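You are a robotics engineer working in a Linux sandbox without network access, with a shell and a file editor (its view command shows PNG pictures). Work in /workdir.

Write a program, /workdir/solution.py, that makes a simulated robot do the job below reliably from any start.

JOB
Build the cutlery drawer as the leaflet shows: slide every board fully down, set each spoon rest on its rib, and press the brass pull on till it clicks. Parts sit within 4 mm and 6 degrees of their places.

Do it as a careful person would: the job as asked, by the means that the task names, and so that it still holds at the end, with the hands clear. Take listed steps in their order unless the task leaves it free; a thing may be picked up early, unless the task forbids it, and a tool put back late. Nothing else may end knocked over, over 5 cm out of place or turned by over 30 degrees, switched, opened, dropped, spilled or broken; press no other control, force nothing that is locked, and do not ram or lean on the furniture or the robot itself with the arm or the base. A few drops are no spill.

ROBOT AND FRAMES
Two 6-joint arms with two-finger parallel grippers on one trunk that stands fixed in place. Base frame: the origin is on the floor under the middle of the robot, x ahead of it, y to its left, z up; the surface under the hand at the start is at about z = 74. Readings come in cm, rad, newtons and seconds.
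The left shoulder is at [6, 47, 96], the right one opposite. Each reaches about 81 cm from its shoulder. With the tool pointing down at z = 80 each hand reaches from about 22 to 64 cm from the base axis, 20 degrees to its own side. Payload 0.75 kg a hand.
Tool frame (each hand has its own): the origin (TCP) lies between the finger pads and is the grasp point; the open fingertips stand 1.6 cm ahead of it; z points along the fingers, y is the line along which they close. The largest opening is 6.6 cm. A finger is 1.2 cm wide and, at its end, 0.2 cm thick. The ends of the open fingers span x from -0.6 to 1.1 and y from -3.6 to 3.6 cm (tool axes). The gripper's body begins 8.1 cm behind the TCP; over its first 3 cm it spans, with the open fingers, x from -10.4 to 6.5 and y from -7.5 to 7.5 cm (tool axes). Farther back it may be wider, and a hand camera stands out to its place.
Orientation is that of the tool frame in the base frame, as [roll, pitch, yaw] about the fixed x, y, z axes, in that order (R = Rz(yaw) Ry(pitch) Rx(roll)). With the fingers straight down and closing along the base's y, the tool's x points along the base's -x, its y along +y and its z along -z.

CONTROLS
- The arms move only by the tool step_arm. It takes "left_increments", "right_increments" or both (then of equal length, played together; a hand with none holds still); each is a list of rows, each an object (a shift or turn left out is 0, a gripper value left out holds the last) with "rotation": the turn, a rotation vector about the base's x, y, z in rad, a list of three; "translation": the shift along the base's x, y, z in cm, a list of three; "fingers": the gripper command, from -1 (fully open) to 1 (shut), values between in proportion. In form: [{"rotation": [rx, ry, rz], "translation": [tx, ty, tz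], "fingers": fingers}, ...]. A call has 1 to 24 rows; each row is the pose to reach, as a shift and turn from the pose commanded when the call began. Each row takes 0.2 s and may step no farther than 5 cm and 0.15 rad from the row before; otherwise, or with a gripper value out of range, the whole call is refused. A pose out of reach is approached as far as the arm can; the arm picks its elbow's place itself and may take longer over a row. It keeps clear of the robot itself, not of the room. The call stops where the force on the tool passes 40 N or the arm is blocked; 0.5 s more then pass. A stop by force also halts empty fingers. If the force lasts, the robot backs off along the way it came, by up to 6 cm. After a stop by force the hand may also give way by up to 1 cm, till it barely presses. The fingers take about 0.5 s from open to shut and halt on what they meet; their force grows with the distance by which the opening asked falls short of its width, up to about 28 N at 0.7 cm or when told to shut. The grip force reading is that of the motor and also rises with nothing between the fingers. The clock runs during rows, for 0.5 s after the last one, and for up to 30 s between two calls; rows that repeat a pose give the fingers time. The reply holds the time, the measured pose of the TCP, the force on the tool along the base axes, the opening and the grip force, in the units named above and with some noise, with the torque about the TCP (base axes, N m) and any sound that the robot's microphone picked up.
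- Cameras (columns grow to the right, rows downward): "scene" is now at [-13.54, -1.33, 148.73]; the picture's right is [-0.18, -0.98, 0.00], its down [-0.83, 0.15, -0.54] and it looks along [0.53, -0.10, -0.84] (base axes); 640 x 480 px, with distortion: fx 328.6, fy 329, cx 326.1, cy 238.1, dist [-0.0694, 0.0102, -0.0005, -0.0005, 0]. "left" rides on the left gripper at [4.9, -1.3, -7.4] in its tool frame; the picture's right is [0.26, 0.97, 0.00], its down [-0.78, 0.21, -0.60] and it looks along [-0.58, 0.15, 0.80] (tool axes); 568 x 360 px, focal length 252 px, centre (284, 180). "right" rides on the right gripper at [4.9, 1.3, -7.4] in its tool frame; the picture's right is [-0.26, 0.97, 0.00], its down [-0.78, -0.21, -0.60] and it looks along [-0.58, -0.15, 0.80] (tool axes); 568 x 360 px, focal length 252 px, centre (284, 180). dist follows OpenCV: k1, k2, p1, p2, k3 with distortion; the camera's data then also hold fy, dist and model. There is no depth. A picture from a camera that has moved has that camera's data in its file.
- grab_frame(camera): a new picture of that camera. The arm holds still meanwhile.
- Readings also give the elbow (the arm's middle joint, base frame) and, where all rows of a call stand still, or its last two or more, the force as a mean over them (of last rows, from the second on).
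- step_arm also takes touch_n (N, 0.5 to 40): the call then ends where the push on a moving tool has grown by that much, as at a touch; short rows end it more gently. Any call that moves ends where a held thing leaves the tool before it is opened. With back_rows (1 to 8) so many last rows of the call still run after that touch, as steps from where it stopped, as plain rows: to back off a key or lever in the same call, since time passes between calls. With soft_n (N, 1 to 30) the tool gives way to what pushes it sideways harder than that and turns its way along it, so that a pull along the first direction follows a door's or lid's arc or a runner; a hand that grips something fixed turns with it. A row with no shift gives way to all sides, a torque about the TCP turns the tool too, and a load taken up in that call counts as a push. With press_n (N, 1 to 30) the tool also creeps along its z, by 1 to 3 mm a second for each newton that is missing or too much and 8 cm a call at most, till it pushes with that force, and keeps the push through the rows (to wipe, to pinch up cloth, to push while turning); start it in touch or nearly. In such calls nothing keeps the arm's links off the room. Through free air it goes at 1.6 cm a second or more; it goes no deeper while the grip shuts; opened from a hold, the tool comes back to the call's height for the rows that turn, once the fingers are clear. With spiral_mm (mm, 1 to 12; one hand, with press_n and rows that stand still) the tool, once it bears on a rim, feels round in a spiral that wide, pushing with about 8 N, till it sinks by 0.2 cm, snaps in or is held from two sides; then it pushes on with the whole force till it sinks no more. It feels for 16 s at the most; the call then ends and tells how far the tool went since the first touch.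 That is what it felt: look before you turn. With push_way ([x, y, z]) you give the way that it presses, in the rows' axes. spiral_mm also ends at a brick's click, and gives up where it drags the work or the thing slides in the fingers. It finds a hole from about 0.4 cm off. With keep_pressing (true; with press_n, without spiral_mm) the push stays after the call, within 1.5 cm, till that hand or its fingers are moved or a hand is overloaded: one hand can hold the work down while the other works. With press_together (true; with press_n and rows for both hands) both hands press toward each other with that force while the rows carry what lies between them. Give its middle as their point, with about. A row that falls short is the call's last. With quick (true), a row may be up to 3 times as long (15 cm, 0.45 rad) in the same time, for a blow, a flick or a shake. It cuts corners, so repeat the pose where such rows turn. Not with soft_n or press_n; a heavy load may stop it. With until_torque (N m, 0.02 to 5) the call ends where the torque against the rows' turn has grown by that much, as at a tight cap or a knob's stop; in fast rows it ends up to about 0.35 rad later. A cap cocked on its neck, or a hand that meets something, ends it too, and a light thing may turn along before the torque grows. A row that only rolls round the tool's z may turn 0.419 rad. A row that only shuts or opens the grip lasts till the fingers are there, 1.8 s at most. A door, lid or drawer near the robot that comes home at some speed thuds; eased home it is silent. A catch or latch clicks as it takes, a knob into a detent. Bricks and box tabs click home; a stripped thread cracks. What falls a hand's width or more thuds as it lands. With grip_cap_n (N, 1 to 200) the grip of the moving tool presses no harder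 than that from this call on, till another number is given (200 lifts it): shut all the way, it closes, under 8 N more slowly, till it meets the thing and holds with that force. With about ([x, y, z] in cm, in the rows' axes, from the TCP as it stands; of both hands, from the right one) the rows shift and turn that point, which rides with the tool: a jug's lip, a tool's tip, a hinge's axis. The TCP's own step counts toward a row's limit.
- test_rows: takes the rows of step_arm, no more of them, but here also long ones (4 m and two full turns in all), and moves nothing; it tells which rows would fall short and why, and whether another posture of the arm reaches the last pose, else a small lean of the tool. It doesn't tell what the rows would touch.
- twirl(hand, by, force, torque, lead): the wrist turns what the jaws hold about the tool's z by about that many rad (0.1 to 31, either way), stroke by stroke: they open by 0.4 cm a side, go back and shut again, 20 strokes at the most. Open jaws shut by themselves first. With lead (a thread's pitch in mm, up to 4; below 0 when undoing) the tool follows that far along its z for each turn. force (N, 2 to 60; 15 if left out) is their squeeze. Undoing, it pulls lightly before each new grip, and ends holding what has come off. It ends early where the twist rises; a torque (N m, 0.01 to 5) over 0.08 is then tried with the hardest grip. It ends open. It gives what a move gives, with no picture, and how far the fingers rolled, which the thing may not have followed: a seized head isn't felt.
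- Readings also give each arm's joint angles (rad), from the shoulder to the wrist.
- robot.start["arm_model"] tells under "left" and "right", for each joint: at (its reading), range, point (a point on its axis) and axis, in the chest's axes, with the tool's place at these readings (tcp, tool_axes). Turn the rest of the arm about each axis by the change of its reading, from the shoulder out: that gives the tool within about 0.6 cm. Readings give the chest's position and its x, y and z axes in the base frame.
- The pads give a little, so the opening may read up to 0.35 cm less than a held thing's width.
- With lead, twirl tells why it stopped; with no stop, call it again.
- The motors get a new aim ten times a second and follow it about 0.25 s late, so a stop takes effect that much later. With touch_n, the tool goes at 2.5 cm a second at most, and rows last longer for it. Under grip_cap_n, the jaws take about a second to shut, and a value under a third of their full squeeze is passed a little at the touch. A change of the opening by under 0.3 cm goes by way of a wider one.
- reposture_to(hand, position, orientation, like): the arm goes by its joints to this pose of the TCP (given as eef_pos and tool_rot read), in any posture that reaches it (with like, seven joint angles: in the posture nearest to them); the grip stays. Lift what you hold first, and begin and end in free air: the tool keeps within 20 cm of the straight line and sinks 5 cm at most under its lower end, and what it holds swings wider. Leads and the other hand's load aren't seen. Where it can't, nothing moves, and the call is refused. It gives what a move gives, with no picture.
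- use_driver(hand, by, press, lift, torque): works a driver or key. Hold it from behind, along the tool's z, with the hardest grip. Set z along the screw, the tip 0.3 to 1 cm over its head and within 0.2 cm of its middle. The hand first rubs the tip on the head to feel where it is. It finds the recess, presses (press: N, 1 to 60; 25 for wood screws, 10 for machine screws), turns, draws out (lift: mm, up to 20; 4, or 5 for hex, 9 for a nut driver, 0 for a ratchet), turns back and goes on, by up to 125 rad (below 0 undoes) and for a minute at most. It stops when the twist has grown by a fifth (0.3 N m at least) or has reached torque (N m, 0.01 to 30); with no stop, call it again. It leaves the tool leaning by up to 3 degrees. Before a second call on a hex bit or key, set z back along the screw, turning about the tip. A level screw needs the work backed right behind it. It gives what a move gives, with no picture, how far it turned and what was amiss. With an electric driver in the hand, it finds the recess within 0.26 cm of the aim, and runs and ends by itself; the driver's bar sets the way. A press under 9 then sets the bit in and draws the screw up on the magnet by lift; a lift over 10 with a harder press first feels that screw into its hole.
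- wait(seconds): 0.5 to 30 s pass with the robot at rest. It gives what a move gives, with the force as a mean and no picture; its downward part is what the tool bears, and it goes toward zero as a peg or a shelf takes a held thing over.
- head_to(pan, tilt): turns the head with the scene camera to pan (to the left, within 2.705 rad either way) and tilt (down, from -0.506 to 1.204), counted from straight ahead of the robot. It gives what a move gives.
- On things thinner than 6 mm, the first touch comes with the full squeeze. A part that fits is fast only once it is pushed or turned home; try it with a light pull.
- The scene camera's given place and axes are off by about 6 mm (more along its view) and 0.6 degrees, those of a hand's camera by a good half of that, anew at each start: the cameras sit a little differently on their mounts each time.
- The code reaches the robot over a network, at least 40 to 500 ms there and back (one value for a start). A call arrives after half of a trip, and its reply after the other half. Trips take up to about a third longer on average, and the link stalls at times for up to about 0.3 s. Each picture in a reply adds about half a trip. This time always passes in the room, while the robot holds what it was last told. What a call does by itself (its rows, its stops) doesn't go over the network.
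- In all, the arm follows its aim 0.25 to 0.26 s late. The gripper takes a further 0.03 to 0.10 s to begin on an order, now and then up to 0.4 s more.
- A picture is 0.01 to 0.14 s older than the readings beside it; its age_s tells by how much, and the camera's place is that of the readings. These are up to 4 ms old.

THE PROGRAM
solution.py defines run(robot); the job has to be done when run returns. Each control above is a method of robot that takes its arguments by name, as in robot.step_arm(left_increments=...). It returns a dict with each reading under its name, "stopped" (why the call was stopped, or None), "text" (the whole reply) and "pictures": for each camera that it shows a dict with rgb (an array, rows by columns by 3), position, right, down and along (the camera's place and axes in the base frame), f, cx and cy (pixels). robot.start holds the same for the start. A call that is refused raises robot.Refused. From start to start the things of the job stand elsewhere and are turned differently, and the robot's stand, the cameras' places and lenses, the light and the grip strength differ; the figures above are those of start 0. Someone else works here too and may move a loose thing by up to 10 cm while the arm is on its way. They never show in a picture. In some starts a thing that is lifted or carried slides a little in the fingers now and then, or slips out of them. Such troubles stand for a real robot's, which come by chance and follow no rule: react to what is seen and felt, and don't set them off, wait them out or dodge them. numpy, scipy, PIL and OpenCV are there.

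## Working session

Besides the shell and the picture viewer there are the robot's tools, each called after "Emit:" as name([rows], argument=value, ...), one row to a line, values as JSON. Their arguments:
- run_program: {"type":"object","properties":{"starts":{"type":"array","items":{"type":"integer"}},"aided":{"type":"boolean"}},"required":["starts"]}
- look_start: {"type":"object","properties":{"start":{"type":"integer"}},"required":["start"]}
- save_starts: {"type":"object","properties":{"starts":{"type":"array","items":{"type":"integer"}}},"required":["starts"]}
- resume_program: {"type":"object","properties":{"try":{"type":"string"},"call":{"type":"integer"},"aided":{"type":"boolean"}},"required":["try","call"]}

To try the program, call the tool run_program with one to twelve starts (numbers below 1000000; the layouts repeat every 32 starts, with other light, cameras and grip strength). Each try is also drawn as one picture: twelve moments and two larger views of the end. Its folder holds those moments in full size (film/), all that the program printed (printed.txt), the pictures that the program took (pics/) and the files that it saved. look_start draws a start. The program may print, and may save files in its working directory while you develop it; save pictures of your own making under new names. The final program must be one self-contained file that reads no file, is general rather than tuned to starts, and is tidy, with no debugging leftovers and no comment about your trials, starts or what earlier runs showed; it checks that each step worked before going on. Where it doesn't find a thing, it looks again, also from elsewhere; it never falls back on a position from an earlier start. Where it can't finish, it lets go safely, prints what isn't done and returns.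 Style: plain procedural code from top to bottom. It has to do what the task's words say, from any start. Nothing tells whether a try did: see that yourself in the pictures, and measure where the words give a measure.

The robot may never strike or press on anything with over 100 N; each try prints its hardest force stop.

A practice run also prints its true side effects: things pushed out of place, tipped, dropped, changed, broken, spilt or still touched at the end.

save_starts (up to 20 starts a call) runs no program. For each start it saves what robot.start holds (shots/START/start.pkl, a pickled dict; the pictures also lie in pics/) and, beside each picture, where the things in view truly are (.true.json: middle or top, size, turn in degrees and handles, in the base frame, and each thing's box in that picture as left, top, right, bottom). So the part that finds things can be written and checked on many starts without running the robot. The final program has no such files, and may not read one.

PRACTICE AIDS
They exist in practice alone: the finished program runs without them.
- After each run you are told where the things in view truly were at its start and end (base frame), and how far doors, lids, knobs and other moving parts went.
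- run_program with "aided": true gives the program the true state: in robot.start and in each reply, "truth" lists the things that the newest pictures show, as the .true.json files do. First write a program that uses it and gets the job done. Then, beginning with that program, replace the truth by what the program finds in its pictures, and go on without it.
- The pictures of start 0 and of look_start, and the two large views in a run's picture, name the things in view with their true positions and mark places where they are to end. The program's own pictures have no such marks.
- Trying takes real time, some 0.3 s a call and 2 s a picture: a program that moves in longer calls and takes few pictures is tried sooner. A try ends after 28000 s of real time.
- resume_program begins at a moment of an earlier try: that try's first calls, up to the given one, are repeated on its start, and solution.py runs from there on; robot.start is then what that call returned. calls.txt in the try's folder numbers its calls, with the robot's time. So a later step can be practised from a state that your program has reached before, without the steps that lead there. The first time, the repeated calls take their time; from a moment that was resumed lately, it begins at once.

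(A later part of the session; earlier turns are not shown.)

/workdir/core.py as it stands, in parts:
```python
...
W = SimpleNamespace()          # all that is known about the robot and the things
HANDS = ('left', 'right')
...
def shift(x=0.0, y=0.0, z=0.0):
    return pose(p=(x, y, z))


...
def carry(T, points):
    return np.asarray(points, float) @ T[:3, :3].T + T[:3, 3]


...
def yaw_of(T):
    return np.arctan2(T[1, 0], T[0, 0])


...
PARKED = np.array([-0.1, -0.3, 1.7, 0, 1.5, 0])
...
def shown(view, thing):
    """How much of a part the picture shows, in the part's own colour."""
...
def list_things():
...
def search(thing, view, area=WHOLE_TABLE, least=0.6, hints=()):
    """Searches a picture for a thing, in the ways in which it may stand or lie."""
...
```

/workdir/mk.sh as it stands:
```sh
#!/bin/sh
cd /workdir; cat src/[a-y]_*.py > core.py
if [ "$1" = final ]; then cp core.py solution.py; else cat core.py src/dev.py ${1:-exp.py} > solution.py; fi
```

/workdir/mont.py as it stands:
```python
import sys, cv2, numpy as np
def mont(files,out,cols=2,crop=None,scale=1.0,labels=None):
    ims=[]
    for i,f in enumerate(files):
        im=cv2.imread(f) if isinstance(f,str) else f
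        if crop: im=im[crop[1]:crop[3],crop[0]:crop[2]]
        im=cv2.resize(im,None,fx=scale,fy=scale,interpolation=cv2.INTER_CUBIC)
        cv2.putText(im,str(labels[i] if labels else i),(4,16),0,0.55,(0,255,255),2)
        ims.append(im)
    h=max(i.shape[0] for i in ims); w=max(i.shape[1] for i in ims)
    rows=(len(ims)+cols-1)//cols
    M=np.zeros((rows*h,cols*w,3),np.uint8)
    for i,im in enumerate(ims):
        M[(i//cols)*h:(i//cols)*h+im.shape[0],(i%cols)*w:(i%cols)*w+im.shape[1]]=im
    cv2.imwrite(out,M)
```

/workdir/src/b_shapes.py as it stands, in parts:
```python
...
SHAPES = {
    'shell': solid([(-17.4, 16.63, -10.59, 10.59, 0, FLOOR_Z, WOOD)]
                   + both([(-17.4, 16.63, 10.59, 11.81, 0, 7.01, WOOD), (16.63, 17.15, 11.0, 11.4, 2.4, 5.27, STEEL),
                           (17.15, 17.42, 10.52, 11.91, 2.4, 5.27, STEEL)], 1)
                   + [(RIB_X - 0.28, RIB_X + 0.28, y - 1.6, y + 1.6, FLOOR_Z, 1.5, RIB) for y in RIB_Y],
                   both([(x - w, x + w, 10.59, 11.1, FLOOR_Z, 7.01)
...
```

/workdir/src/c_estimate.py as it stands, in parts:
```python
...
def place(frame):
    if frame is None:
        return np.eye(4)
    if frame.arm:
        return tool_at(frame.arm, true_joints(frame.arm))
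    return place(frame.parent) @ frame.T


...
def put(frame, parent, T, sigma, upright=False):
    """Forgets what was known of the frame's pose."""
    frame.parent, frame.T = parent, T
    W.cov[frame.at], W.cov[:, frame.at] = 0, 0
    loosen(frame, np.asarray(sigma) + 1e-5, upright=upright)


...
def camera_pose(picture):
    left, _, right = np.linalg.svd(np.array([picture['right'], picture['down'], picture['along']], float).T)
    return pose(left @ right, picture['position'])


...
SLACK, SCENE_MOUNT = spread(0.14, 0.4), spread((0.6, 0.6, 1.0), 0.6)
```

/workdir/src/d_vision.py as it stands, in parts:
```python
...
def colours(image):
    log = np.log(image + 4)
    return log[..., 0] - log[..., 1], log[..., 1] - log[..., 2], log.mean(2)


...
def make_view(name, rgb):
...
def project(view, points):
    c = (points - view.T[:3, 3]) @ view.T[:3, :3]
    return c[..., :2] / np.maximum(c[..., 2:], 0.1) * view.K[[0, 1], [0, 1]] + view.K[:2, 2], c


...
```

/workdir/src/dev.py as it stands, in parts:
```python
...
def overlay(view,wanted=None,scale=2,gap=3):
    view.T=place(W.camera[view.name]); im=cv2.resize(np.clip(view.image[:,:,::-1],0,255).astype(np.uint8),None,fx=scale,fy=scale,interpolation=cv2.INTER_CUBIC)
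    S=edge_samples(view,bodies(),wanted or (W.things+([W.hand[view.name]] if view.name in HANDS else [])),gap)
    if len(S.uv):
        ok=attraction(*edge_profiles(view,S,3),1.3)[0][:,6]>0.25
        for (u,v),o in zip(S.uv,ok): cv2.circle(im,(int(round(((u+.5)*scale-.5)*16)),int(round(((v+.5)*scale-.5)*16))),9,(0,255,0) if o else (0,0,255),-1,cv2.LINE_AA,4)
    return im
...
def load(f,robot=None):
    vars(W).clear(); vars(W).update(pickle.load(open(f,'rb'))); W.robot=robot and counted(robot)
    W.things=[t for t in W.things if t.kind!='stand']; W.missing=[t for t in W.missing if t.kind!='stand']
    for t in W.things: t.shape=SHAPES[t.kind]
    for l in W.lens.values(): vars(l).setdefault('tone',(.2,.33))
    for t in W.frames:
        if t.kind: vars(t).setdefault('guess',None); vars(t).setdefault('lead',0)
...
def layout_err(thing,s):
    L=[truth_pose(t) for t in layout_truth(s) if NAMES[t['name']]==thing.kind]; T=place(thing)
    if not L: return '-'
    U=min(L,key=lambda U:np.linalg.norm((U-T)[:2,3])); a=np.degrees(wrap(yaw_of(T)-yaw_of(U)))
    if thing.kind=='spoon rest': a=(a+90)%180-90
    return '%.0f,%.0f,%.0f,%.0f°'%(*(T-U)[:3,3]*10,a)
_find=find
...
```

```bash
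cd /workdir; cat src/dev.py; cat sim.py; cat t98.py; cat t96.py; cat ev.sh sh.sh; grep -n "^def " src/d_vision.py
```

```text
# ================================================================== DEV
import pickle, time, json, os, sys, traceback
np.set_printoptions(precision=2,suppress=True,linewidth=170)
def overlay(view,wanted=None,scale=2,gap=3):
    view.T=place(W.camera[view.name]); im=cv2.resize(np.clip(view.image[:,:,::-1],0,255).astype(np.uint8),None,fx=scale,fy=scale,interpolation=cv2.INTER_CUBIC)
    S=edge_samples(view,bodies(),wanted or (W.things+([W.hand[view.name]] if view.name in HANDS else [])),gap)
    if len(S.uv):
        ok=attraction(*edge_profiles(view,S,3),1.3)[0][:,6]>0.25
        for (u,v),o in zip(S.uv,ok): cv2.circle(im,(int(round(((u+.5)*scale-.5)*16)),int(round(((v+.5)*scale-.5)*16))),9,(0,255,0) if o else (0,0,255),-1,cv2.LINE_AA,4)
    return im
NAMES={'drawer shell':'shell','grooved end board':'end board','long divider':'long divider','cross divider':'cross divider','spoon rest':'spoon rest','drawer front':'front','edge pull':'pull','drawer leaflet':'leaflet'}
def truth_pose(t):
    k=NAMES[t['name']]; yaw=np.radians(t['yaw']); sh=SHAPES[k]; c=t['centre']
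    if k in('end board','cross divider','spoon rest','front','pull'): yaw+=np.pi/2
    if k=='leaflet': return pose(rot_z(yaw)@LEAFLET_LEAN[:3,:3],c)@shift(z=-14.85)
    return pose(rot_z(yaw),c)@shift(*-sh.middle)
def layout_truth(s):
    th={}
    for c in ['scene','left','right']:
        for t in json.load(open(f'/workdir/shots/{s%32}/pics/000_{c}.true.json'))['things']: th[(t['name'],tuple(t['centre']))]=t
    return [t for t in th.values() if t['name'] in NAMES]
def add_thing(kind,parent,T,sigma):
    t=new_thing(kind); put(t,parent,T,sigma,upright=True); W.things.append(t); return t
def things_from_truth(s):
    T=layout_truth(s); x=[t for t in T if t['name']=='long divider'][0]['centre'][0]
    for t in T: add_thing(NAMES[t['name']],None,truth_pose(t),spread((.3,.3,.03),(.3,.3,1.5)))
    for k,p in (('left rack',(x,28.5)),('right rack',(x+3,-34.2))): add_thing(k,None,flat(*p,0),spread((.3,.3,.03),(.1,.1,1)))
    W.shell=[t for t in W.things if t.kind=='shell'][0]; W.table_edge=x-20
def now(): return W.reply['time_s']
def P(*a): print(f'[{now():.0f}]',*a,file=open('log.txt','a') if getattr(W,'robot',None) and hasattr(W,'calls') else sys.stdout)
def mm(x): return '['+' '.join(f'{v:.1f}' for v in np.r_[x[:3]*10,np.degrees(x[3:])])+']'
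def dump():
    d={k:v for k,v in vars(W).items() if k not in('robot','reply')}; d['reply']={k:v for k,v in W.reply.items() if k not in('pictures',)}; return d
def save(tag):
    pickle.dump(dump(),open(f'ck_{tag}.pkl','wb')); P('CHECKPOINT',tag,'call',W.calls)
def load(f,robot=None):
    vars(W).clear(); vars(W).update(pickle.load(open(f,'rb'))); W.robot=robot and counted(robot)
    W.things=[t for t in W.things if t.kind!='stand']; W.missing=[t for t in W.missing if t.kind!='stand']
    for t in W.things: t.shape=SHAPES[t.kind]
    for l in W.lens.values(): vars(l).setdefault('tone',(.2,.33))
    for t in W.frames:
        if t.kind: vars(t).setdefault('guess',None); vars(t).setdefault('lead',0)
def counted(robot):
    def wrap_(name):
        def f(**k):
            r=getattr(robot,name)(**k); W.calls+=1
            if 'truth' in r and r['truth']: W.truth=r['truth']['things'] if isinstance(r['truth'],dict) else r['truth']
            if name=='grab_frame': W.rgb=r['pictures'][k['camera']]['rgb']
            if name=='step_arm' and (r['stopped'] or 'out of reach' in r['text']): P('STOP',r['stopped'],[l for l in r['text'].split('\n') if 'reach' in l])
            if 'heard' in r['text']: P('SOUND',[l for l in r['text'].split('\n') if 'heard' in l],r.get('heard'))
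            return r
        return f
    return SimpleNamespace(start=robot.start,Refused=robot.Refused,**{n:wrap_(n) for n in('step_arm','grab_frame','head_to','wait','test_rows','reposture_to')})
SHORT={'shell':'S','end board':'E','long divider':'L','cross divider':'C','spoon rest':'r','front':'F','pull':'P'}
_match=match
def match(view,wanted):
    if hasattr(W,'calls'):
        d=dump(); d['things_wanted']=wanted; d['camera_name']=view.name
        for t in W.things: t.shape=None
        pickle.dump(d,open(f'look{W.calls:04d}.pkl','wb'))
        for t in W.things: t.shape=SHAPES[t.kind]
    lost=_match(view,wanted)
    if hasattr(W,'calls'):
        P(f'  look#{W.calls}',view.name,' '.join(f'{SHORT.get(t.kind,t.kind)}{t.share*100:.0f}' for t in wanted if t.share is not None),f's{getattr(view,"surprise",0):.1f} m{view.mean*100:.0f}','' if lost else 'REJECT')
    return lost
def relook(f):
    load(f); return make_view(W.camera_name,W.rgb),W.things_wanted
def true_of(thing):
    c=carry(place(thing),thing.shape.middle); L=[t for t in getattr(W,'truth',[]) if NAMES.get(t['name'])==thing.kind]
    return min(L,key=lambda t:np.linalg.norm(c-t['centre'])) if L else None
def true_err(thing):
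    t=true_of(thing)
    return 'no truth' if t is None else f"err {(carry(place(thing),thing.shape.middle)-t['centre'])*10} yaw {np.degrees(wrap(yaw_of(place(thing))-yaw_of(truth_pose(t)))):.1f} tilt {t['tilt']}"
def traced(name):
    f=globals()[name]
    def g(*a,**k):
        t=time.process_time(); r=f(*a,**k); P(name,*[x if isinstance(x,str) else getattr(x,'kind','') for x in a],'->',r if isinstance(r,(bool,np.bool_,int,np.integer,str)) or r is None else type(r).__name__,f'cpu {time.process_time()-t:.1f}'); return r
    globals()[name]=g
def start_number(): return int(os.getcwd().split('start')[-1].split('_')[0])
def dev_begin(robot):
    begin(robot); W.calls=0; W.robot=counted(robot)
def state(tag,way):
    part=way.part; h=part.shape.high[0]; e=(carry(inv(seat_pose(way))@place(part),[(-h,0,0),(h,0,0)])-[(-h,0,0),(h,0,0)])*10
    o=offset(inv(way.grip),place_in(part,W.hand[way.hand]))
    P(tag,f'x {misfit(way)[0]*10:.1f} y {e[0,1]:.1f} {e[1,1]:.1f} z {e[0,2]:.1f} {e[1,2]:.1f} roll {np.degrees(misfit(way)[3]):.1f} inhand {np.degrees(o[4]):.1f} sh {part.share or 0:.2f}',W.reply[way.hand+'_force'])
_gauge=gauge
def gauge(way,*a,**k):
    _gauge(way,*a,**k); state(' '+sys._getframe(1).f_code.co_name+'<'+sys._getframe(2).f_code.co_name[:9],way)
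def true_in_shell(thing):
    t,s=true_of(thing),true_of(W.shell)
    return 'no truth' if t is None or s is None else f"true in shell {carry(inv(truth_pose(s)),t['centre'])} tilt {t['tilt']} est {carry(place_in(thing,W.shell),thing.shape.middle)}"
for n in ('pick','slide_shell','better_shell_path','bring','enter','put_in','leave','set_down','inspect','hunt','find_again','calibrate_arm','press','way_aside','poke','make_room','make_sure','get_rid_of','regrip'): traced(n)
def layout_err(thing,s):
    L=[truth_pose(t) for t in layout_truth(s) if NAMES[t['name']]==thing.kind]; T=place(thing)
    if not L: return '-'
    U=min(L,key=lambda U:np.linalg.norm((U-T)[:2,3])); a=np.degrees(wrap(yaw_of(T)-yaw_of(U)))
    if thing.kind=='spoon rest': a=(a+90)%180-90
    return '%.0f,%.0f,%.0f,%.0f°'%(*(T-U)[:3,3]*10,a)
_find=find
def find(thing,view,*a,**k):
    if hasattr(W,'calls') and view.name!='scene': pickle.dump((dump(),view.name,thing,a,k),open(f'find{W.calls:04d}.pkl','wb'))
    r=_find(thing,view,*a,**k); P('  find',view.name,thing.kind,f'{thing.share:.2f}/{thing.lead:.2f}',r,place(thing)[:2,3].round(0),layout_err(thing,getattr(W,'layout',None) or start_number()) if r else ''); return r
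_fit_afresh=fit_afresh
def fit_afresh(view,wanted,e):
    if hasattr(W,'calls') and W.calls: pickle.dump((dump(),view.name,wanted),open(f'fresh{W.calls:04d}.pkl','wb'))
    r=_fit_afresh(view,wanted,e); P('  afresh',view.name,r,(W.arm[view.name].T*1000).round(0),W.q[view.name][3].round(1)); return r
# kinematic test of the planner
from tf import *
import core as co
def setup(s,seed):
    r=start(s); co.begin(r); W=co.W; W.random=np.random.default_rng(seed)
    T=layout_truth(s); x=[t for t in T if t['name']=='long divider'][0]['centre'][0]
    def add(k,U):
        t=co.new_thing(k); co.put(t,None,U,spread(.01,.01)); W.things.append(t)
    for t in T: add(NAMES[t['name']],truth_pose(t))
    for k,p in (('left rack',(x,28.5)),('right rack',(x+3,-34.2))): add(k,flat(*p,0))
    W.shell=[t for t in W.things if t.kind=='shell'][0]; W.table_edge=x-17.3
    for h in HANDS: W.q[h]=PARKED.copy()
    return W
out=[]
def drive(hand,path,opening=None,free=True):
    W=co.W; W.q[hand]=np.array(path[-1]); 
    if opening is not None: W.opening[hand]=opening
    return True
def set_fingers(hand,o): co.W.opening[hand]=co.W.width[hand]-.12 if o==0 else o
def look(c,wanted=None):
    for t in wanted or co.W.things: t.share=1
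    return True
def park(h):
    if not co.travel(h,PARKED): out.append('NOPARK')
def put_in(way): co.lower(way,0); return True
def watch(hand,part,anew=False):
    if os.environ.get('WATCH') and not _watch(hand,part,anew): out.append('NOWATCH')
_watch=co.watch
def sits(way): return True
def logged(n,f):
    def g(*a): r=f(*a); out.append(n(r,*a)); return r
    return g
vars(co).update(drive=drive,set_fingers=set_fingers,look=look,park=park,put_in=put_in,watch=watch,sits=sits,inspect=lambda t:True)
co.fit_part=logged(lambda r,w:f"{SHORT[w.part.kind]}{w.hand[0]}{w.value:.1f}"+('' if r else '!!'),co.fit_part)
co.slide_shell=logged(lambda r,p:f"<{len(p)}:{p[-1][0,3]:.0f},{p[-1][1,3]:.0f},{np.degrees(yaw_of(p[-1])):.0f}>"+('' if r else '!!'),co.slide_shell)
co.set_down=logged(lambda r,w:f"aside({SHORT[w.part.kind]})"+('' if r else '!!'),co.set_down)
co.make_room=logged(lambda r,*a:'' if r else 'room!!',co.make_room)
for n in ('grasp','bring'): setattr(co,n,logged(lambda r,*a,n=n:'' if r else n+'!',getattr(co,n)))
if os.environ.get('DBG'):
    co.prospect=logged(lambda r,w,d:f"\n  [{SHORT[w.part.kind]} {co.place(w.part)[:2,3].round(0)}->{w.target[:2,3].round(0)} {r:.1f}]",co.prospect)
    co.way_aside=logged(lambda r,t:'' if r else f"\n  [{SHORT[t.kind]} none]",co.way_aside)
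if __name__=='__main__':
  for s in map(int,sys.argv[1:]):
    W=setup(s%32,s); out.clear(); t0=time.time()
    try: co.build()
    except Exception: out.append(traceback.format_exc())
    print(s,'OK' if not co.open_jobs() else 'FAIL',' '.join(o for o in out if o),f'{time.time()-t0:.0f}s',flush=True)
from tf import *
import glob
so.P=(lambda *a:None) if not os.environ.get("V") else print
for d in sys.argv[1:]:
    load(d+'/ck_s.pkl'); del W.calls; s=int(d.split('start')[1]); W.layout=s
    f=sorted(glob.glob(d+'/pics/0*_scene.png'))[1]; pic=json.load(open(f[:-3]+'json'))
    W.frames=W.frames[:7]; W.cov=W.cov[:42,:42]; W.things=[]
    for h in HANDS: W.q[h]=PARKED.copy()
    put(W.camera['scene'],None,camera_pose(pic),SCENE_MOUNT)
    v=make_view('scene',cv2.imread(f)[:,:,::-1].copy()); list_things(); t0=time.time()
    for least in (0.75,0.6):
        for thing in list(W.missing): search(thing,v,least=least if thing.kind=='spoon rest' else 0.6)
    print(s,s%32,' '.join(SHORT[t.kind]+('!' if t.sure else '')+layout_err(t,s) for t in W.things if t.kind in ('shell','front','pull','spoon rest')),'MISS',[(t.kind,t.guess is not None and t.guess[:2,3].round(0).tolist()) for t in W.missing],f'{time.time()-t0:.0f}s',flush=True)
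from tf import *
import glob
# replay finds with new code
for a in sys.argv[1:]:
    run,n=a.split(':')[:2]
    d,name,thing,args,k=pickle.load(open(f'runs/033_start{run}/find{int(n):04d}.pkl','rb'))
    vars(W).clear(); vars(W).update(d); del W.calls; W.robot=None; W.layout=int(run)
    for t in W.frames:
        if t.kind: t.shape=SHAPES[t.kind]; t.guess=None; t.lead=0.03
    v=make_view(name,W.rgb); hints=[place(thing)] if thing in W.things else []
    t0=time.time(); r=so._find(thing,v,*args,hints=hints)
    print(a,thing.kind,len(hints),r,f'{thing.share:.2f}/{thing.lead:.2f}',place(thing)[:3,3].round(1),round(np.degrees(yaw_of(place(thing)))),place(thing)[2,2].round(2),f'{time.time()-t0:.1f}s',r and shown(v,thing).round(2))
    if os.environ.get('IM'):
        globals().setdefault('ims',[]).append(overlay(v,[thing] if r else None,0.9,4)); globals().setdefault('lab',[]).append(a)
if os.environ.get('IM'): mont(ims,'v/a.png',3,labels=lab)
#!/bin/sh
./sh.sh $1 $2 $3 | grep "WAY\|SHELL\|False\|STOP\|find_again\|make_room\|withdraw\|regrip\|set_down\|CRASH\|poke\|bring -> F" | grep -v "find " | sed 's/\[ *[-0-9. ]*\] \([0-9.]*\) real.*/\1/; s/withdraw<\([a-z_]*\).*/wd/; s/ -> /:/' | cut -c1-60 | tr '\n' ';'; echo
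#!/bin/sh
# sh.sh run [from to]: compact log
grep -v "look#\|CHECKP" /workdir/runs/$1*/log.txt -h | awk -F'[][]' -v a=${2:-0} -v b=${3:-99999} '$2>=a && $2<=b' | sed 's/ \[[-0-9., ]*\]$//; s/roll/r/; s/inhand/ih/; s/ cpu.*//; s/  */ /g' | cut -c1-140
8:def along(start, end):
15:def arm_bodies(hand, q, opening):
27:def bodies():
35:def hit_pieces(pieces, origin, rays):
50:def cast(scene, origin, rays):
74:def soft(x):
78:def colours(image):
83:def table_tone(view):
92:def tints(image, tone):
108:def make_view(name, rgb):
120:def take_view(name):
124:def project(view, points):
129:def pixel_rays(view, uv):
134:def edge_samples(view, scene, wanted, gap):
172:def edge_profiles(view, S, reach):
196:def attraction(strength, fraction, width):
211:def sample_twists(view, S):
218:def sample_jacobian(view, scene, S):
225:def sample_weights(view, S, scores):
231:def align(J, now, profiles, widths, tries):
251:def fit(view, wanted):
```

```bash
cd /workdir; ./mk.sh; ls runs | tail -26; cat tf.py; (OMP_NUM_THREADS=1 python t98.py $(ls -d runs/033_* | head -6) > o1.txt 2>&1 &  OMP_NUM_THREADS=1 python t98.py $(ls -d runs/033_* | tail -6) runs/032_start98 runs/032_start104 > o2.txt 2>&1; wait); cat o1.txt o2.txt
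```

```text
031_start96
031_start97
032_start104
032_start106
032_start111
032_start114
032_start115
032_start119
032_start121
032_start126
032_start36
032_start8
032_start98
032_start99
033_start133
033_start134
033_start136
033_start137
033_start140
033_start145
033_start146
033_start149
033_start151
033_start154
033_start155
033_start157
from solution import *
import solution as so
from mont import mont
def start(s): return SimpleNamespace(start=pickle.load(open(f'shots/{s}/start.pkl','rb')))
if __name__=='__main__':
  ims=[]
  for s in (0,23):
    r=start(s); begin(r)
    for h in HANDS:
        v=make_view(h,r.start['pictures'][h]['rgb']); m0=W.camera[h].T.copy(); t=time.time()
        print(s,h,fit(v,[W.hand[h]]),W.camera[h].T[:3,3]-m0[:3,3],time.time()-t); ims.append(overlay(v,[W.hand[h]],1.4))
  mont(ims,'v/a.png',2)
133 5 S!9,-16,0,-1° F4,-17,1,-1° P-11,-9,4,178° r!7,-14,-0,-0° r!6,-16,-0,5° r!7,-17,0,0° r!6,-17,0,3° MISS [] 25s
134 6 S!4,-6,0,0° F10,-10,-4,0° P2,13,0,-178° r!6,-7,-0,-1° r!9,-10,0,-3° r12,-10,-0,-1° MISS [('spoon rest', [64.0, -43.0])] 28s
136 8 S!6,-6,0,-1° F11,-11,-5,-0° P-196,900,5,-179° r!3,-9,0,-1° r!6,-10,0,2° r1,-7,0,4° MISS [('spoon rest', [67.0, -49.0])] 31s
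137 9 S!2,13,0,1° F14,8,-6,1° P9,8,-0,2° r!11,10,0,-0° r!9,11,0,-3° r!11,13,0,1° MISS [('spoon rest', [33.0, -54.0])] 20s
140 12 S!11,6,0,-0° F10,11,2,0° P5,-12,-0,-179° r12,8,0,1° r!12,7,-0,-0° r!13,7,0,-4° r!16,4,0,5° MISS [] 18s
145 17 S!14,-9,0,-1° F12,-11,-3,-1° P15,-10,-10,-0° r9,-8,0,1° r14,-12,0,-9° r!10,-9,0,0° r!14,-15,-0,-10° MISS [] 18s
146 18 S6,-2,0,1° F17,-9,-7,0° P-11,-1,2,176° r!9,-5,-0,3° r!10,-4,-0,-1° r11,-3,0,2° r!12,-4,0,1° MISS [] 25s
149 21 S!5,-8,0,-1° F5,-11,-4,-1° P8,-31,-10,-179° r5,-11,0,1° r!2,-9,0,-1° r!5,-11,0,0° r!5,-8,0,1° MISS [] 19s
151 23 S-1,11,0,0° F7,7,-7,0° P10,6,-6,-1° r!4,12,0,-0° r!3,11,0,2° r!3,12,0,10° r!4,14,0,4° MISS [] 21s
154 26 S!2,1,0,-0° F-0,2,0,1° P-1,3,1,4° r2,4,0,-6° r2,3,0,2° r!1,2,0,5° r7,2,0,12° MISS [] 17s
155 27 S!9,0,0,0° F17,-2,-5,1° P11,-20,-0,180° r15,0,0,-0° r12,1,0,2° r!14,-0,0,2° r!15,0,0,-9° MISS [] 22s
157 29 S9,-1,0,0° F10,-3,-4,-0° P12,-25,-10,179° r!12,-1,0,-4° r!8,-1,0,-3° r!9,-2,0,1° r15,-5,-0,4° MISS [] 21s
98 2 F3,-6,1,0° P3,-4,2,-5° r!3,-3,0,-4° r7,-4,0,-3° r!1,-4,0,1° r!2,-3,-0,-3° MISS [('shell', [42.0, -4.0])] 28s
104 8 S6,-3,0,0° F11,-9,-6,0° P4,-6,0,1° r!4,-6,0,6° r6,-7,0,1° r!8,-7,-0,3° MISS [('spoon rest', [67.0, -49.0])] 19s
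```

```bash
cd /workdir; cat > t102.py <<'E'
from tf import *
import glob
d=sys.argv[1]
load(d+'/ck_s.pkl'); del W.calls; s=int(d.split('start')[1]); W.layout=s
f=sorted(glob.glob(d+'/pics/0*_scene.png'))[1]; pic=json.load(open(f[:-3]+'json'))
W.frames=W.frames[:7]; W.cov=W.cov[:42,:42]; W.things=[]
for h in HANDS: W.q[h]=PARKED.copy()
put(W.camera['scene'],None,camera_pose(pic),SCENE_MOUNT)
v=make_view('scene',cv2.imread(f)[:,:,::-1].copy()); list_things()
_ip=so.is_plausible
def ip(view,thing,others):
    r=_ip(view,thing,others); print('  plaus',thing.kind,r,shown(view,thing).round(2),place(thing)[:2,3].round(0),round(np.degrees(yaw_of(place(thing))))); return r
so.is_plausible=ip
search(W.shell,v)
cv2.imwrite('v/a.png',overlay(v,None if W.things else [W.hand['left']],1.6))
E
rm -f v/a.png; OMP_NUM_THREADS=1 python t102.py runs/032_start98; sed -n 70,122p src/d_vision.py
```

```text
  plaus shell False 0.12 [42. -4.] -93
[164]   find scene shell 0.00/0.00 False [0. 0.] 
        light[i] = ALBEDO[stuff] * np.where(deep, 0.4, 0.7 + 0.3 * np.clip(normal @ T[2, :3], 0, 1))
    return distance, material, light, who


def soft(x):
    return np.clip(0.5 + x, 0, 1)


def colours(image):
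    log = np.log(image + 4)
    return log[..., 0] - log[..., 1], log[..., 1] - log[..., 2], log.mean(2)


def table_tone(view):
    """How red and how yellow a camera shows the table."""
    uv = pixel_grid(0, 0, *view.size, 4).reshape(-1, 2)
    rays, (red, yellow, light) = pixel_rays(view, uv), colours(view.image[::4, ::4].reshape(1, -1, 3))
    x, y = (view.T[:2, 3] + rays[:, :2] * (TABLE_Z - view.T[2, 3]) / np.minimum(rays[:, 2:], -1e-3)).T
    table = (np.abs(x - 45) < 16) & (np.abs(y) < 55) & (light > np.percentile(light, 90) - 0.9)
    return np.median(red[table]), np.median(yellow[table])


def tints(image, tone):
    """For each pixel and material, how much its colour speaks for that; colours count against the table's."""
    red, yellow, light = colours(image)
    woody, glare = (np.hypot(red - tone[0], yellow - tone[1]) < 0.13) & (light > 4.1), soft((light - 5.35) / 0.15)
    woody |= woody.mean() < 0.02
    red, yellow, light = [x - np.median(x[woody]) for x in (red, yellow, light)]
    like = np.full(image.shape[:2] + (len(ALBEDO),), 0.5, np.float32)
    like[..., BRASS] = np.maximum(soft((yellow - 0.22) / 0.2), glare)
    like[..., GREEN] = soft((-0.19 - red) / 0.14) * soft((yellow - red - 0.07) / 0.14)
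    like[..., PAPER] = soft((-0.14 - yellow) / 0.1) * soft((light - 0.1) / 0.3)
    like[..., TABLE] = soft((0.16 - np.hypot(red, yellow)) / 0.12) * soft((light + 0.55) / 0.4)
    like[..., WALNUT] = soft((red + 0.04) / 0.1) * soft((-0.42 - light) / 0.4)
    like[..., WOOD] = np.maximum(like[..., TABLE], glare)
    return like


def make_view(name, rgb):
    lens = W.lens[name]
    if lens.dist is not None:
        maps = cv2.initUndistortRectifyMap(lens.K, np.array(lens.dist, float), None, lens.K, lens.size, cv2.CV_32FC1)
        rgb = cv2.remap(rgb, *maps, cv2.INTER_CUBIC)
    image = cv2.GaussianBlur(rgb.astype(np.float32), (0, 0), 0.6)
    view = SimpleNamespace(name=name, K=lens.K, size=lens.size, T=place(W.camera[name]), image=image)
    lens.tone = lens.tone or table_tone(view)
    view.like = tints(image, lens.tone)
    return view


def take_view(name):
    return make_view(name, W.robot.grab_frame(camera=name)['pictures'][name]['rgb'])
```

```bash
cd /workdir; grep -n "like" src/d_vision.py | sed -n 1,40p; cat > t103.py <<'E'
from tf import *
import glob
for d in sys.argv[1:]:
    load(d+'/ck_s.pkl'); del W.calls; s=int(d.split('start')[1]); W.layout=s
    fs=sorted(glob.glob(d+'/pics/0*_scene.png')); f=fs[1]; pic=json.load(open(f[:-3]+'json'))
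    for h in HANDS: W.q[h]=PARKED.copy()
    W.lens['scene'].tone=None
    v=make_view('scene',cv2.imread(f)[:,:,::-1].copy())
    red,yellow,light=colours(v.image); tone=W.lens['scene'].tone
    woody=(np.hypot(red - tone[0], yellow - tone[1]) < 0.13) & (light > 4.1)
    red, yellow, light = [x - np.median(x[woody]) for x in (red, yellow, light)]
    uv=project(v,carry(place(W.shell),np.c_[np.random.uniform(-14,14,200),np.random.uniform(-8,8,200),np.full(200,.9)]))[0].astype(int)
    print(s,np.round(tone,2),[np.percentile(x[uv[:,1],uv[:,0]],(10,50,90)).round(2) for x in (red,yellow,light)],shown(v,W.shell).round(2))
E
OMP_NUM_THREADS=1 python t103.py runs/032_* runs/033_*
```

```text
51:    """For each ray the distance, material and likely brightness of what it meets, and which body that is."""
98:    like = np.full(image.shape[:2] + (len(ALBEDO),), 0.5, np.float32)
99:    like[..., BRASS] = np.maximum(soft((yellow - 0.22) / 0.2), glare)
100:    like[..., GREEN] = soft((-0.19 - red) / 0.14) * soft((yellow - red - 0.07) / 0.14)
101:    like[..., PAPER] = soft((-0.14 - yellow) / 0.1) * soft((light - 0.1) / 0.3)
102:    like[..., TABLE] = soft((0.16 - np.hypot(red, yellow)) / 0.12) * soft((light + 0.55) / 0.4)
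103:    like[..., WALNUT] = soft((red + 0.04) / 0.1) * soft((-0.42 - light) / 0.4)
104:    like[..., WOOD] = np.maximum(like[..., TABLE], glare)
105:    return like
116:    view.like = tints(image, lens.tone)
190:            like = cv2.remap(view.like[..., material], *line[i].astype(np.float32).transpose(2, 0, 1), cv2.INTER_LINEAR)
191:            like, inside = np.stack([like[:, :-4], like[:, 4:]]), (S.material[i] == material).T[..., None]
192:            worth[i] = 0.2 + 0.8 * np.clip(2 * np.where(inside, like, 1).min(0) - 1.4 * np.where(inside, 0, like).max(0), 0, 1)
204:    aim = np.zeros_like(score)
104 [0.27 0.39] [array([-0.16, -0.11, -0.05]), array([-0.11, -0.08, -0.05]), array([0.25, 0.36, 0.42])] 0.86
106 [0.19 0.34] [array([-0.06, -0.04, -0.03]), array([-0.07, -0.06, -0.04]), array([0.19, 0.3 , 0.35])] 1.0
111 [0.2  0.31] [array([-0.07, -0.06, -0.05]), array([-0.08, -0.07, -0.05]), array([0.3 , 0.38, 0.42])] 0.94
114 [0.21 0.36] [array([-0.07, -0.06, -0.05]), array([-0.07, -0.06, -0.04]), array([0.33, 0.4 , 0.45])] 0.98
115 [0.2  0.32] [array([-0.07, -0.05, -0.04]), array([-0.07, -0.06, -0.05]), array([0.28, 0.34, 0.37])] 0.98
119 [0.21 0.3 ] [array([-0.03, -0.01,  0.01]), array([-0.  ,  0.02,  0.05]), array([0.31, 0.38, 0.59])] 0.99
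121 [0.22 0.37] [array([-0.06, -0.05, -0.04]), array([-0.08, -0.06, -0.04]), array([0.21, 0.32, 0.4 ])] 0.95
126 [0.16 0.32] [array([-0.06, -0.05, -0.04]), array([-0.08, -0.06, -0.03]), array([0.26, 0.39, 0.46])] 1.0
36 [0.21 0.33] [array([-0.07, -0.05, -0.04]), array([-0.07, -0.05, -0.03]), array([0.27, 0.36, 0.4 ])] 0.99
8 [0.19 0.34] [array([-0.07, -0.06, -0.05]), array([-0.08, -0.07, -0.06]), array([0.24, 0.33, 0.37])] 0.99
98 [0.03 0.18] [array([-0.06, -0.05, -0.04]), array([-0.06, -0.04, -0.02]), array([0.34, 0.41, 0.45])] 0.99
99 [0.26 0.39] [array([-0.07, -0.06, -0.05]), array([-0.07, -0.06, -0.04]), array([0.34, 0.41, 0.46])] 0.99
133 [0.23 0.35] [array([-0.07, -0.06, -0.05]), array([-0.06, -0.04, -0.02]), array([0.28, 0.36, 0.41])] 1.0
134 [0.25 0.36] [array([-0.07, -0.06, -0.05]), array([-0.08, -0.06, -0.03]), array([0.25, 0.37, 0.45])] 0.95
136 [0.25 0.36] [array([-0.07, -0.06, -0.04]), array([-0.08, -0.06, -0.03]), array([0.23, 0.33, 0.38])] 0.98
137 [0.24 0.37] [array([-0.06, -0.05, -0.04]), array([-0.06, -0.04, -0.02]), array([0.28, 0.37, 0.49])] 1.0
140 [0.16 0.26] [array([-0.07, -0.06, -0.05]), array([-0.05, -0.04, -0.02]), array([0.28, 0.37, 0.41])] 0.97
145 [0.19 0.31] [array([-0.06, -0.04, -0.04]), array([-0.07, -0.06, -0.04]), array([0.27, 0.36, 0.4 ])] 0.99
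146 [0.27 0.4 ] [array([-0.13, -0.04, -0.02]), array([-0.09, -0.04, -0.02]), array([0.27, 0.34, 0.54])] 0.88
149 [0.27 0.36] [array([-0.07, -0.06, -0.04]), array([-0.07, -0.05, -0.03]), array([0.24, 0.32, 0.37])] 1.0
151 [0.2 0.4] [array([-0.24, -0.2 , -0.03]), array([-0.33, -0.12, -0.02]), array([0.3 , 0.49, 0.6 ])] 0.95
154 [0.16 0.26] [array([-0.06, -0.04, -0.03]), array([-0.06, -0.05, -0.04]), array([0.23, 0.33, 0.39])] 0.95
155 [0.22 0.34] [array([-0.06, -0.05, -0.04]), array([-0.07, -0.05, -0.03]), array([0.27, 0.34, 0.37])] 0.99
157 [0.17 0.28] [array([-0.07, -0.06, -0.05]), array([-0.06, -0.05, -0.03]), array([0.3 , 0.37, 0.41])] 1.0
```

View /workdir/v/a.png

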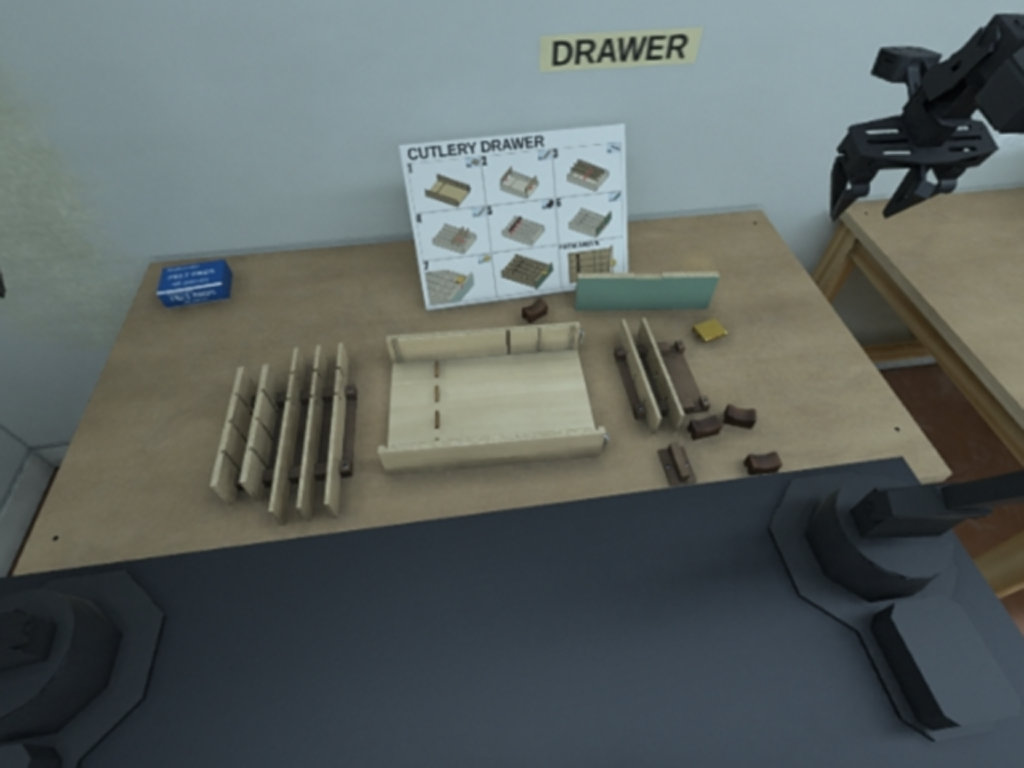

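```bash
cd /workdir; for r in 145 149 157; do echo $r; grep "find .* pull" runs/033_start$r/log.txt | head -12; ls runs/033_start$r/find*.pkl | sed 's/.*find//; s/.pkl//' | tr '\n' ' '; echo; done; cat t97.py
```

```text
145
[10]   find scene pull 0.82/0.01 True [ 27. -35.] 16,-31,-10,-178°
[136]   find right pull 0.31/0.03 False [ 26. -35.] 
[251]   find right pull 0.00/0.12 False [ 26. -35.] 
[262]   find right pull 0.35/0.03 False [ 26. -35.] 
[271]   find right pull 0.82/0.07 True [ 25. -34.] -9,-23,-8,179°
[282]   find right pull 0.66/0.05 True [ 24. -35.] -19,-25,-10,180°
[288]   find right pull 0.93/0.10 True [ 24. -33.] -16,-10,-9,-0°
[296]   find right pull 0.73/0.03 True [ 25. -34.] -8,-23,-2,-180°
[302]   find right pull 0.79/0.01 True [ 24. -35.] -11,-25,-7,179°
[308]   find right pull 0.84/0.05 True [ 24. -32.] -16,-5,-10,-1°
[1848]   find scene pull 0.86/0.10 True [ 38. -55.] 129,-234,-5,-57°
[1859]   find right pull 1.04/0.12 True [ 38. -56.] 127,-237,-8,-60°
0038 0041 0045 0050 0053 0059 0065 0069 0073 0079 0083 0086 0089 0092 0095 0097 0099 0101 0103 0758 0881 
149
[9]   find scene pull 0.84/0.06 True [ 26. -33.] 8,-10,-8,2°
[141]   find right pull 0.86/0.03 True [ 26. -34.] 0,-17,-8,179°
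[152]   find right pull 0.91/0.08 True [ 26. -31.] 7,5,-0,0°
[159]   find right pull 0.87/0.09 True [ 25. -34.] -0,-19,-8,-179°
[167]   find right pull 0.61/0.02 False [ 25. -34.] 
[196]   find right pull 0.34/0.12 False [ 26. -34.] 
[204]   find right pull 0.00/0.12 False [ 25. -34.] 
[211]   find right pull 0.33/0.01 False [ 25. -34.] 
[225]   find right pull 0.43/0.12 False [ 25. -34.] 
[236]   find right pull 0.00/0.12 False [ 26. -34.] 
[246]   find right pull 0.83/0.12 True [ 26. -31.] 5,6,-6,1°
[255]   find right pull 0.84/0.02 True [ 26. -33.] 8,-15,-2,-180°
0042 0047 0051 0053 0056 0060 0063 0067 0070 0072 0076 0079 0082 0085 0089 0091 
157
[10]   find scene pull 0.81/0.03 True [ 27. -32.] 13,-3,-9,1°
[141]   find right pull 0.79/0.08 True [ 25. -32.] -0,2,-5,1°
[152]   find right pull 0.86/0.04 True [ 26. -32.] 10,1,-7,1°
0043 0047 0051 0054 0056 0058 
from tf import *
import glob,random
fs=sorted(glob.glob('runs/03[23]*/find0*.pkl')); fs=[f for f in fs if int(f[-8:-4])<75]; random.seed(0); random.shuffle(fs)
R={}
for f in fs[:70]:
    d,name,thing,args,k=pickle.load(open(f,'rb'))
    vars(W).clear(); vars(W).update(d); del W.calls; W.robot=None; s=int(f.split('start')[1].split('/')[0])
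    if thing not in W.things: continue
    for t in W.frames:
        if t.kind: t.shape=SHAPES[t.kind]; t.guess=None; t.lead=0.03
    v=make_view(name,W.rgb); r=so._find(thing,v,*args,hints=[place(thing)])
    R.setdefault(thing.kind,[]).append(f'{thing.share:.2f}/{thing.lead:.2f}/{shown(v,thing) if r else 0:.2f}/{layout_err(thing,s).split(",")[-1]}')
for k in R: print(k,' '.join(R[k]))
```

```bash
cd /workdir; cat > t104.py <<'E'
from tf import *
import glob
so.P=lambda *a:None
ims=[];lab=[]
for run in sys.argv[1:]:
  out=[]
  for f in sorted(glob.glob(f'runs/033_start{run}/find0*.pkl')):
    d,name,thing,args,k=pickle.load(open(f,'rb'))
    if thing.kind!='pull' or int(f[-8:-4])>150: continue
    vars(W).clear(); vars(W).update(d); del W.calls; W.robot=None; W.layout=int(run)
    W.things=[t for t in W.things if t.kind!='stand']; W.missing=[t for t in W.missing if t.kind!='stand']
    for l in W.lens.values(): l.tone=None
    for t in W.frames:
        if t.kind in SHAPES: t.shape=SHAPES[t.kind]; t.guess=None; t.lead=0.03
    v=make_view(name,W.rgb); hints=[place(thing)] if thing in W.things else []
    turns=args[0]
    if os.environ.get('UP'): turns=turns+[shift(z=1)@T for T in turns if T[2,2]>.99]
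    r=so._find(thing,v,turns,*args[1:],hints=hints)
    out.append(f'{f[-7:-4]}:{thing.share:.2f}/{thing.lead:.2f}:{layout_err(thing,int(run)) if r else "no"}')
    ims.append(overlay(v,[t for t in W.things if t.kind in ('pull','right rack')],0.9,4)); lab.append(f[-8:-4])
  print(run,' '.join(out))
mont(ims[:9],'v/a.png',3,labels=lab[:9])
E
rm -f v/a.png; (UP=1 OMP_NUM_THREADS=1 python t104.py 145 149 157 > o1.txt 2>&1 & OMP_NUM_THREADS=1 python t104.py 145 149 157 > o2.txt 2>&1; wait); cat o1.txt o2.txt
```

```text
145 045:0.00/0.03:no 086:0.00/0.03:no 089:0.00/0.03:no 092:0.84/0.04:-5,-24,1,179° 095:0.68/0.10:-10,-3,-2,-2° 097:0.92/0.08:-16,-11,-9,-0° 099:0.77/0.06:-8,-3,-1,0° 101:0.83/0.02:-8,-25,-3,180° 103:0.79/0.02:-5,-24,0,180°
149 047:0.90/0.08:7,6,-1,0° 051:0.91/0.05:7,5,0,0° 053:0.92/0.08:5,4,-2,-0° 056:0.84/0.02:7,5,1,0° 067:0.00/0.03:no 070:0.00/0.03:no 072:0.00/0.03:no 076:0.50/0.03:no 079:0.00/0.03:no 082:0.82/0.00:6,-14,-5,-179° 085:0.84/0.04:8,5,-1,-1° 089:0.94/0.04:5,5,-1,1° 091:0.81/0.00:7,5,-2,1°
157 047:0.83/0.02:3,3,-1,1° 051:0.99/0.11:6,3,-1,0°
145 045:0.00/0.03:no 086:0.00/0.03:no 089:0.00/0.03:no 092:0.84/0.04:-5,-24,1,179° 095:0.68/0.10:-10,-3,-2,-2° 097:0.92/0.04:-10,-7,-5,1° 099:0.74/0.01:-10,-2,-4,1° 101:0.83/0.02:-8,-25,-3,180° 103:0.81/0.06:-4,-4,1,-1°
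149 047:0.89/0.06:6,6,-1,0° 051:0.91/0.06:7,5,0,0° 053:0.92/0.08:5,4,-2,-0° 056:0.85/0.04:2,7,-4,2° 067:0.00/0.03:no 070:0.00/0.03:no 072:0.00/0.03:no 076:0.00/0.03:no 079:0.00/0.03:no 082:0.82/0.00:6,-14,-5,-179° 085:0.82/0.02:9,5,-3,-0° 089:0.96/0.06:6,5,-1,1° 091:0.81/0.00:7,5,-2,1°
157 047:0.83/0.02:3,3,-2,1° 051:0.99/0.11:6,3,-1,0°
```

```bash
cd /workdir; rm -f v/a.png; sed -i 's/ims.append(overlay(v,\[t for t in W.things if t.kind in (.pull.,.right rack.)\],0.9,4))/ims.append(overlay(v,[t for t in W.things if t.kind in ("pull","right rack")],0.95,4))/' t104.py; UP=1 python t104.py 145
```

```text
145 045:0.00/0.03:no 086:0.00/0.03:no 089:0.00/0.03:no 092:0.84/0.04:-5,-24,1,179° 095:0.68/0.10:-10,-3,-2,-2° 097:0.92/0.08:-16,-11,-9,-0° 099:0.77/0.06:-8,-3,-1,0° 101:0.83/0.02:-8,-25,-3,180° 103:0.79/0.02:-5,-24,0,180°
```

View /workdir/v/a.png

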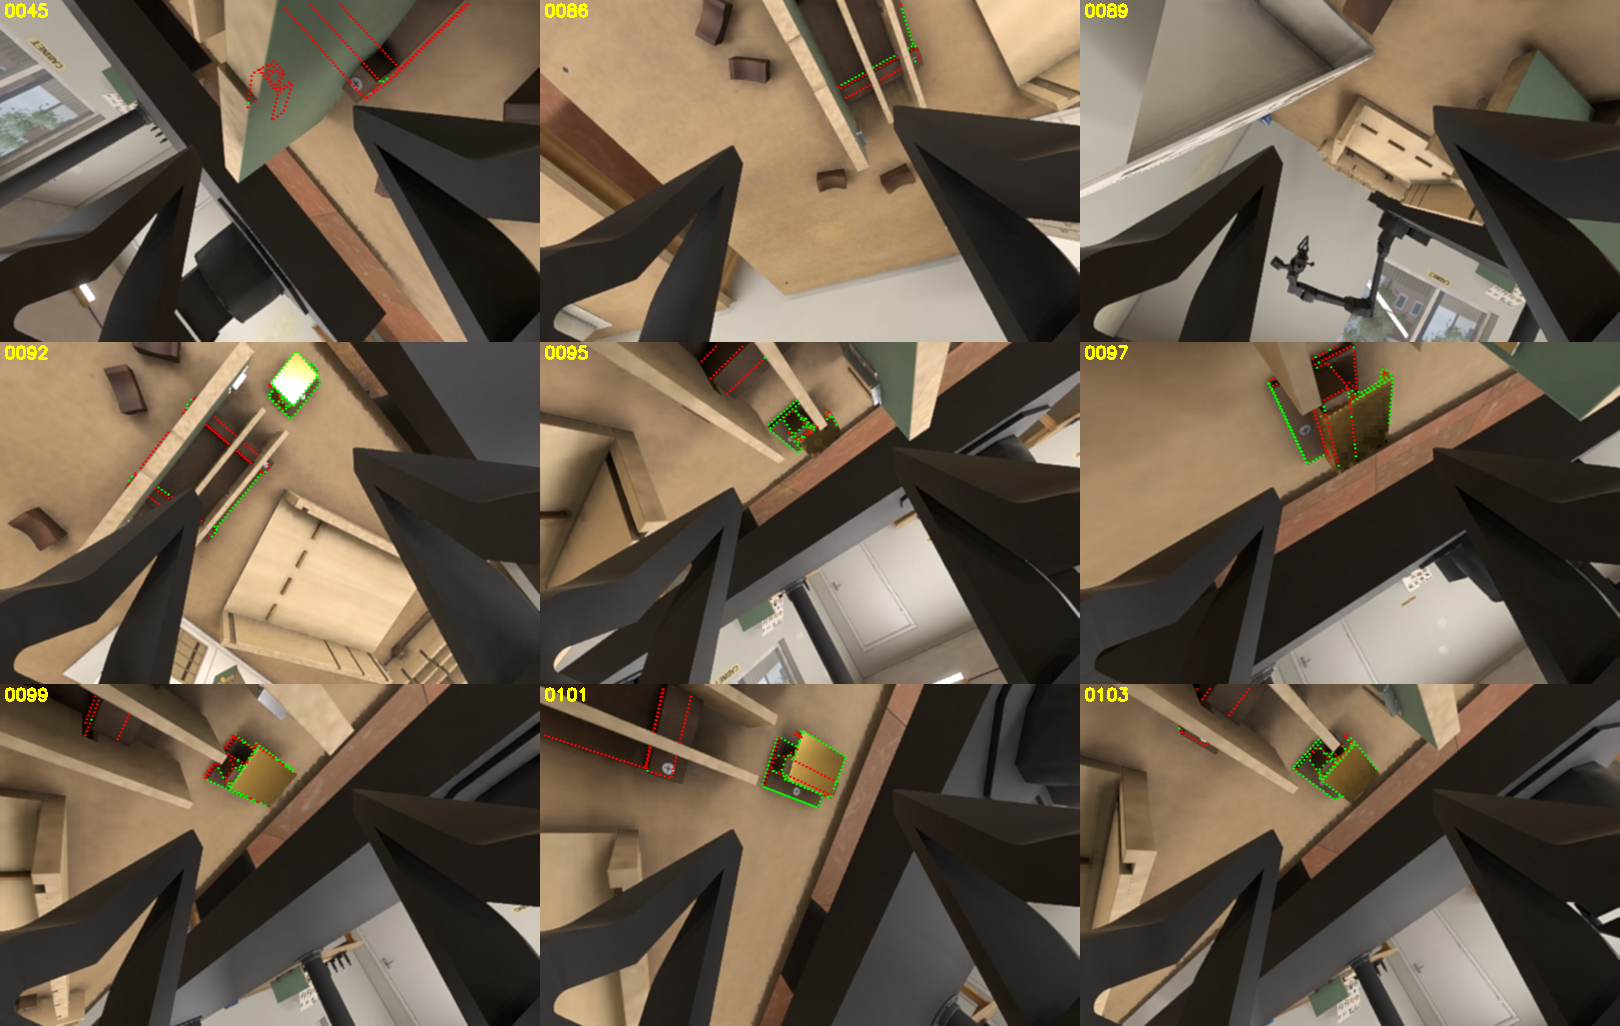

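```bash
cd /workdir; python - <<'E'
import pickle,numpy as np
L=pickle.load(open('leaflets.pkl','rb'))
for k in sorted(L): 
    T=L[k]; print(k,np.round(T[:3,3],1),round(np.degrees(np.arctan2(T[1,0],T[0,0]))),end=' | ')
E
cat lay.py; cat ed.py; cat t95.py
```

```text
0 [65.3 -0.2 74. ] -81 | 1 [66.5 -5.8 74. ] -96 | 2 [ 69.6 -14.7  74. ] -87 | 3 [65.9  3.3 74. ] -93 | 4 [65.3 -2.2 74. ] -99 | 5 [65.2 -9.9 74. ] -90 | 6 [ 68.1 -15.3  74. ] -84 | 7 [69.5 -2.4 74. ] -90 | 8 [77.8  2.7 74. ] -99 | 9 [68.5  1.9 74. ] -96 | 10 [68.7 -4.9 74. ] -93 | 12 [66.2  7.9 74. ] -93 | 15 [67.7 -3.  74. ] -90 | 17 [ 67. -10.  74.] -99 | 18 [68.7 -6.6 74. ] -87 | 19 [77.4 -8.2 74. ] -87 | 21 [66.7  6.  74. ] -84 | 22 [66.3  4.9 74. ] -91 | 23 [60.   1.7 74. ] -93 | 24 [67.7 -5.1 74. ] -81 | 25 [73.4  0.5 74. ] -93 | 26 [68.2  5.7 74. ] -96 | 27 [77.7 -2.5 74. ] -87 | 28 [69.2 -9.3 74. ] -87 | 29 [64.7  5.3 74. ] -84 | 30 [67.6 -8.8 74. ] -93 | from tf import *
import sim, core as co
ims=[];lab=[]
for s in map(int,sys.argv[1:]):
    Wc=sim.setup(s%32,s); sc=4
    im=np.full((70*sc,125*sc,3),255,np.uint8)
    def px(p): return np.c_[(55-p[:,1])*sc,(82-p[:,0])*sc].astype(np.int32)
    for h in HANDS:
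        c=px(shoulder(h)[None])[0]; cv2.circle(im,tuple(map(int,c)),int(59.8*sc),(200,200,255),1); cv2.circle(im,tuple(map(int,c)),int(71.5*sc),(200,255,200),1)
    cv2.line(im,(0,(82-18)*sc),(125*sc,(82-18)*sc),(0,0,0)); e=int((82-Wc.table_edge+4.7)*sc); cv2.line(im,(0,e),(125*sc,e),(0,150,255))
    for t in Wc.things:
        o=carry(co.place(t),t.shape.outline); o=o[o[:,2]<TABLE_Z+9]
        cv2.polylines(im,[cv2.convexHull(px(o))],True,{'pull':(0,180,220),'front':(0,150,0),'spoon rest':(30,30,120)}.get(t.kind,(90,90,90)),1)
    T=co.place(Wc.shell); cv2.arrowedLine(im,*[tuple(map(int,p)) for p in px(carry(T,[(0,0,0),(15,0,0)]))],(255,0,0))
    ims.append(im); lab.append(str(s))
mont(ims,'v/a.png',4,labels=lab)
import re
def sub(f,a,b):
    f='src/'+f if not f.endswith('.py') or '/' not in f else f
    s=open(f).read(); assert s.count(a)==1,(f,a,s.count(a)); open(f,'w').write(s.replace(a,b))
def func(f,name,new):
    f='src/'+f
    s=open(f).read(); i=re.search(r'^def '+name+r'\(',s,re.M).start(); j=re.search(r'\n\n\n|\Z',s[i:]).start()+i
    open(f,'w').write(s[:i]+new.strip('\n')+(s[j:] or '\n\n\n'))
from tf import *
load(sys.argv[1])
for t in W.things:
    if t.seat is None: print(t.kind,place(t)[:3,3].round(1),round(np.degrees(yaw_of(place(t)))),place(t)[2,2].round(2))
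part=max([t for t in W.things if t.kind=='spoon rest'],key=lambda t:place(t)[0,3])
for poses in loose_grips(part):
    tools=place(part)@poses
    e=joints_for('right',tools)[1]; e2=ease_at('right',tools,3.5); q=grip_quality('right',tools,jaws(part.kind,poses[0])[1],obstacles(but=[part]))
    for k in np.argsort(-e)[:6]: print(tools[k][:3,2].round(2),e[k].round(1),e2[k].round(1),q[k].round(1))
```

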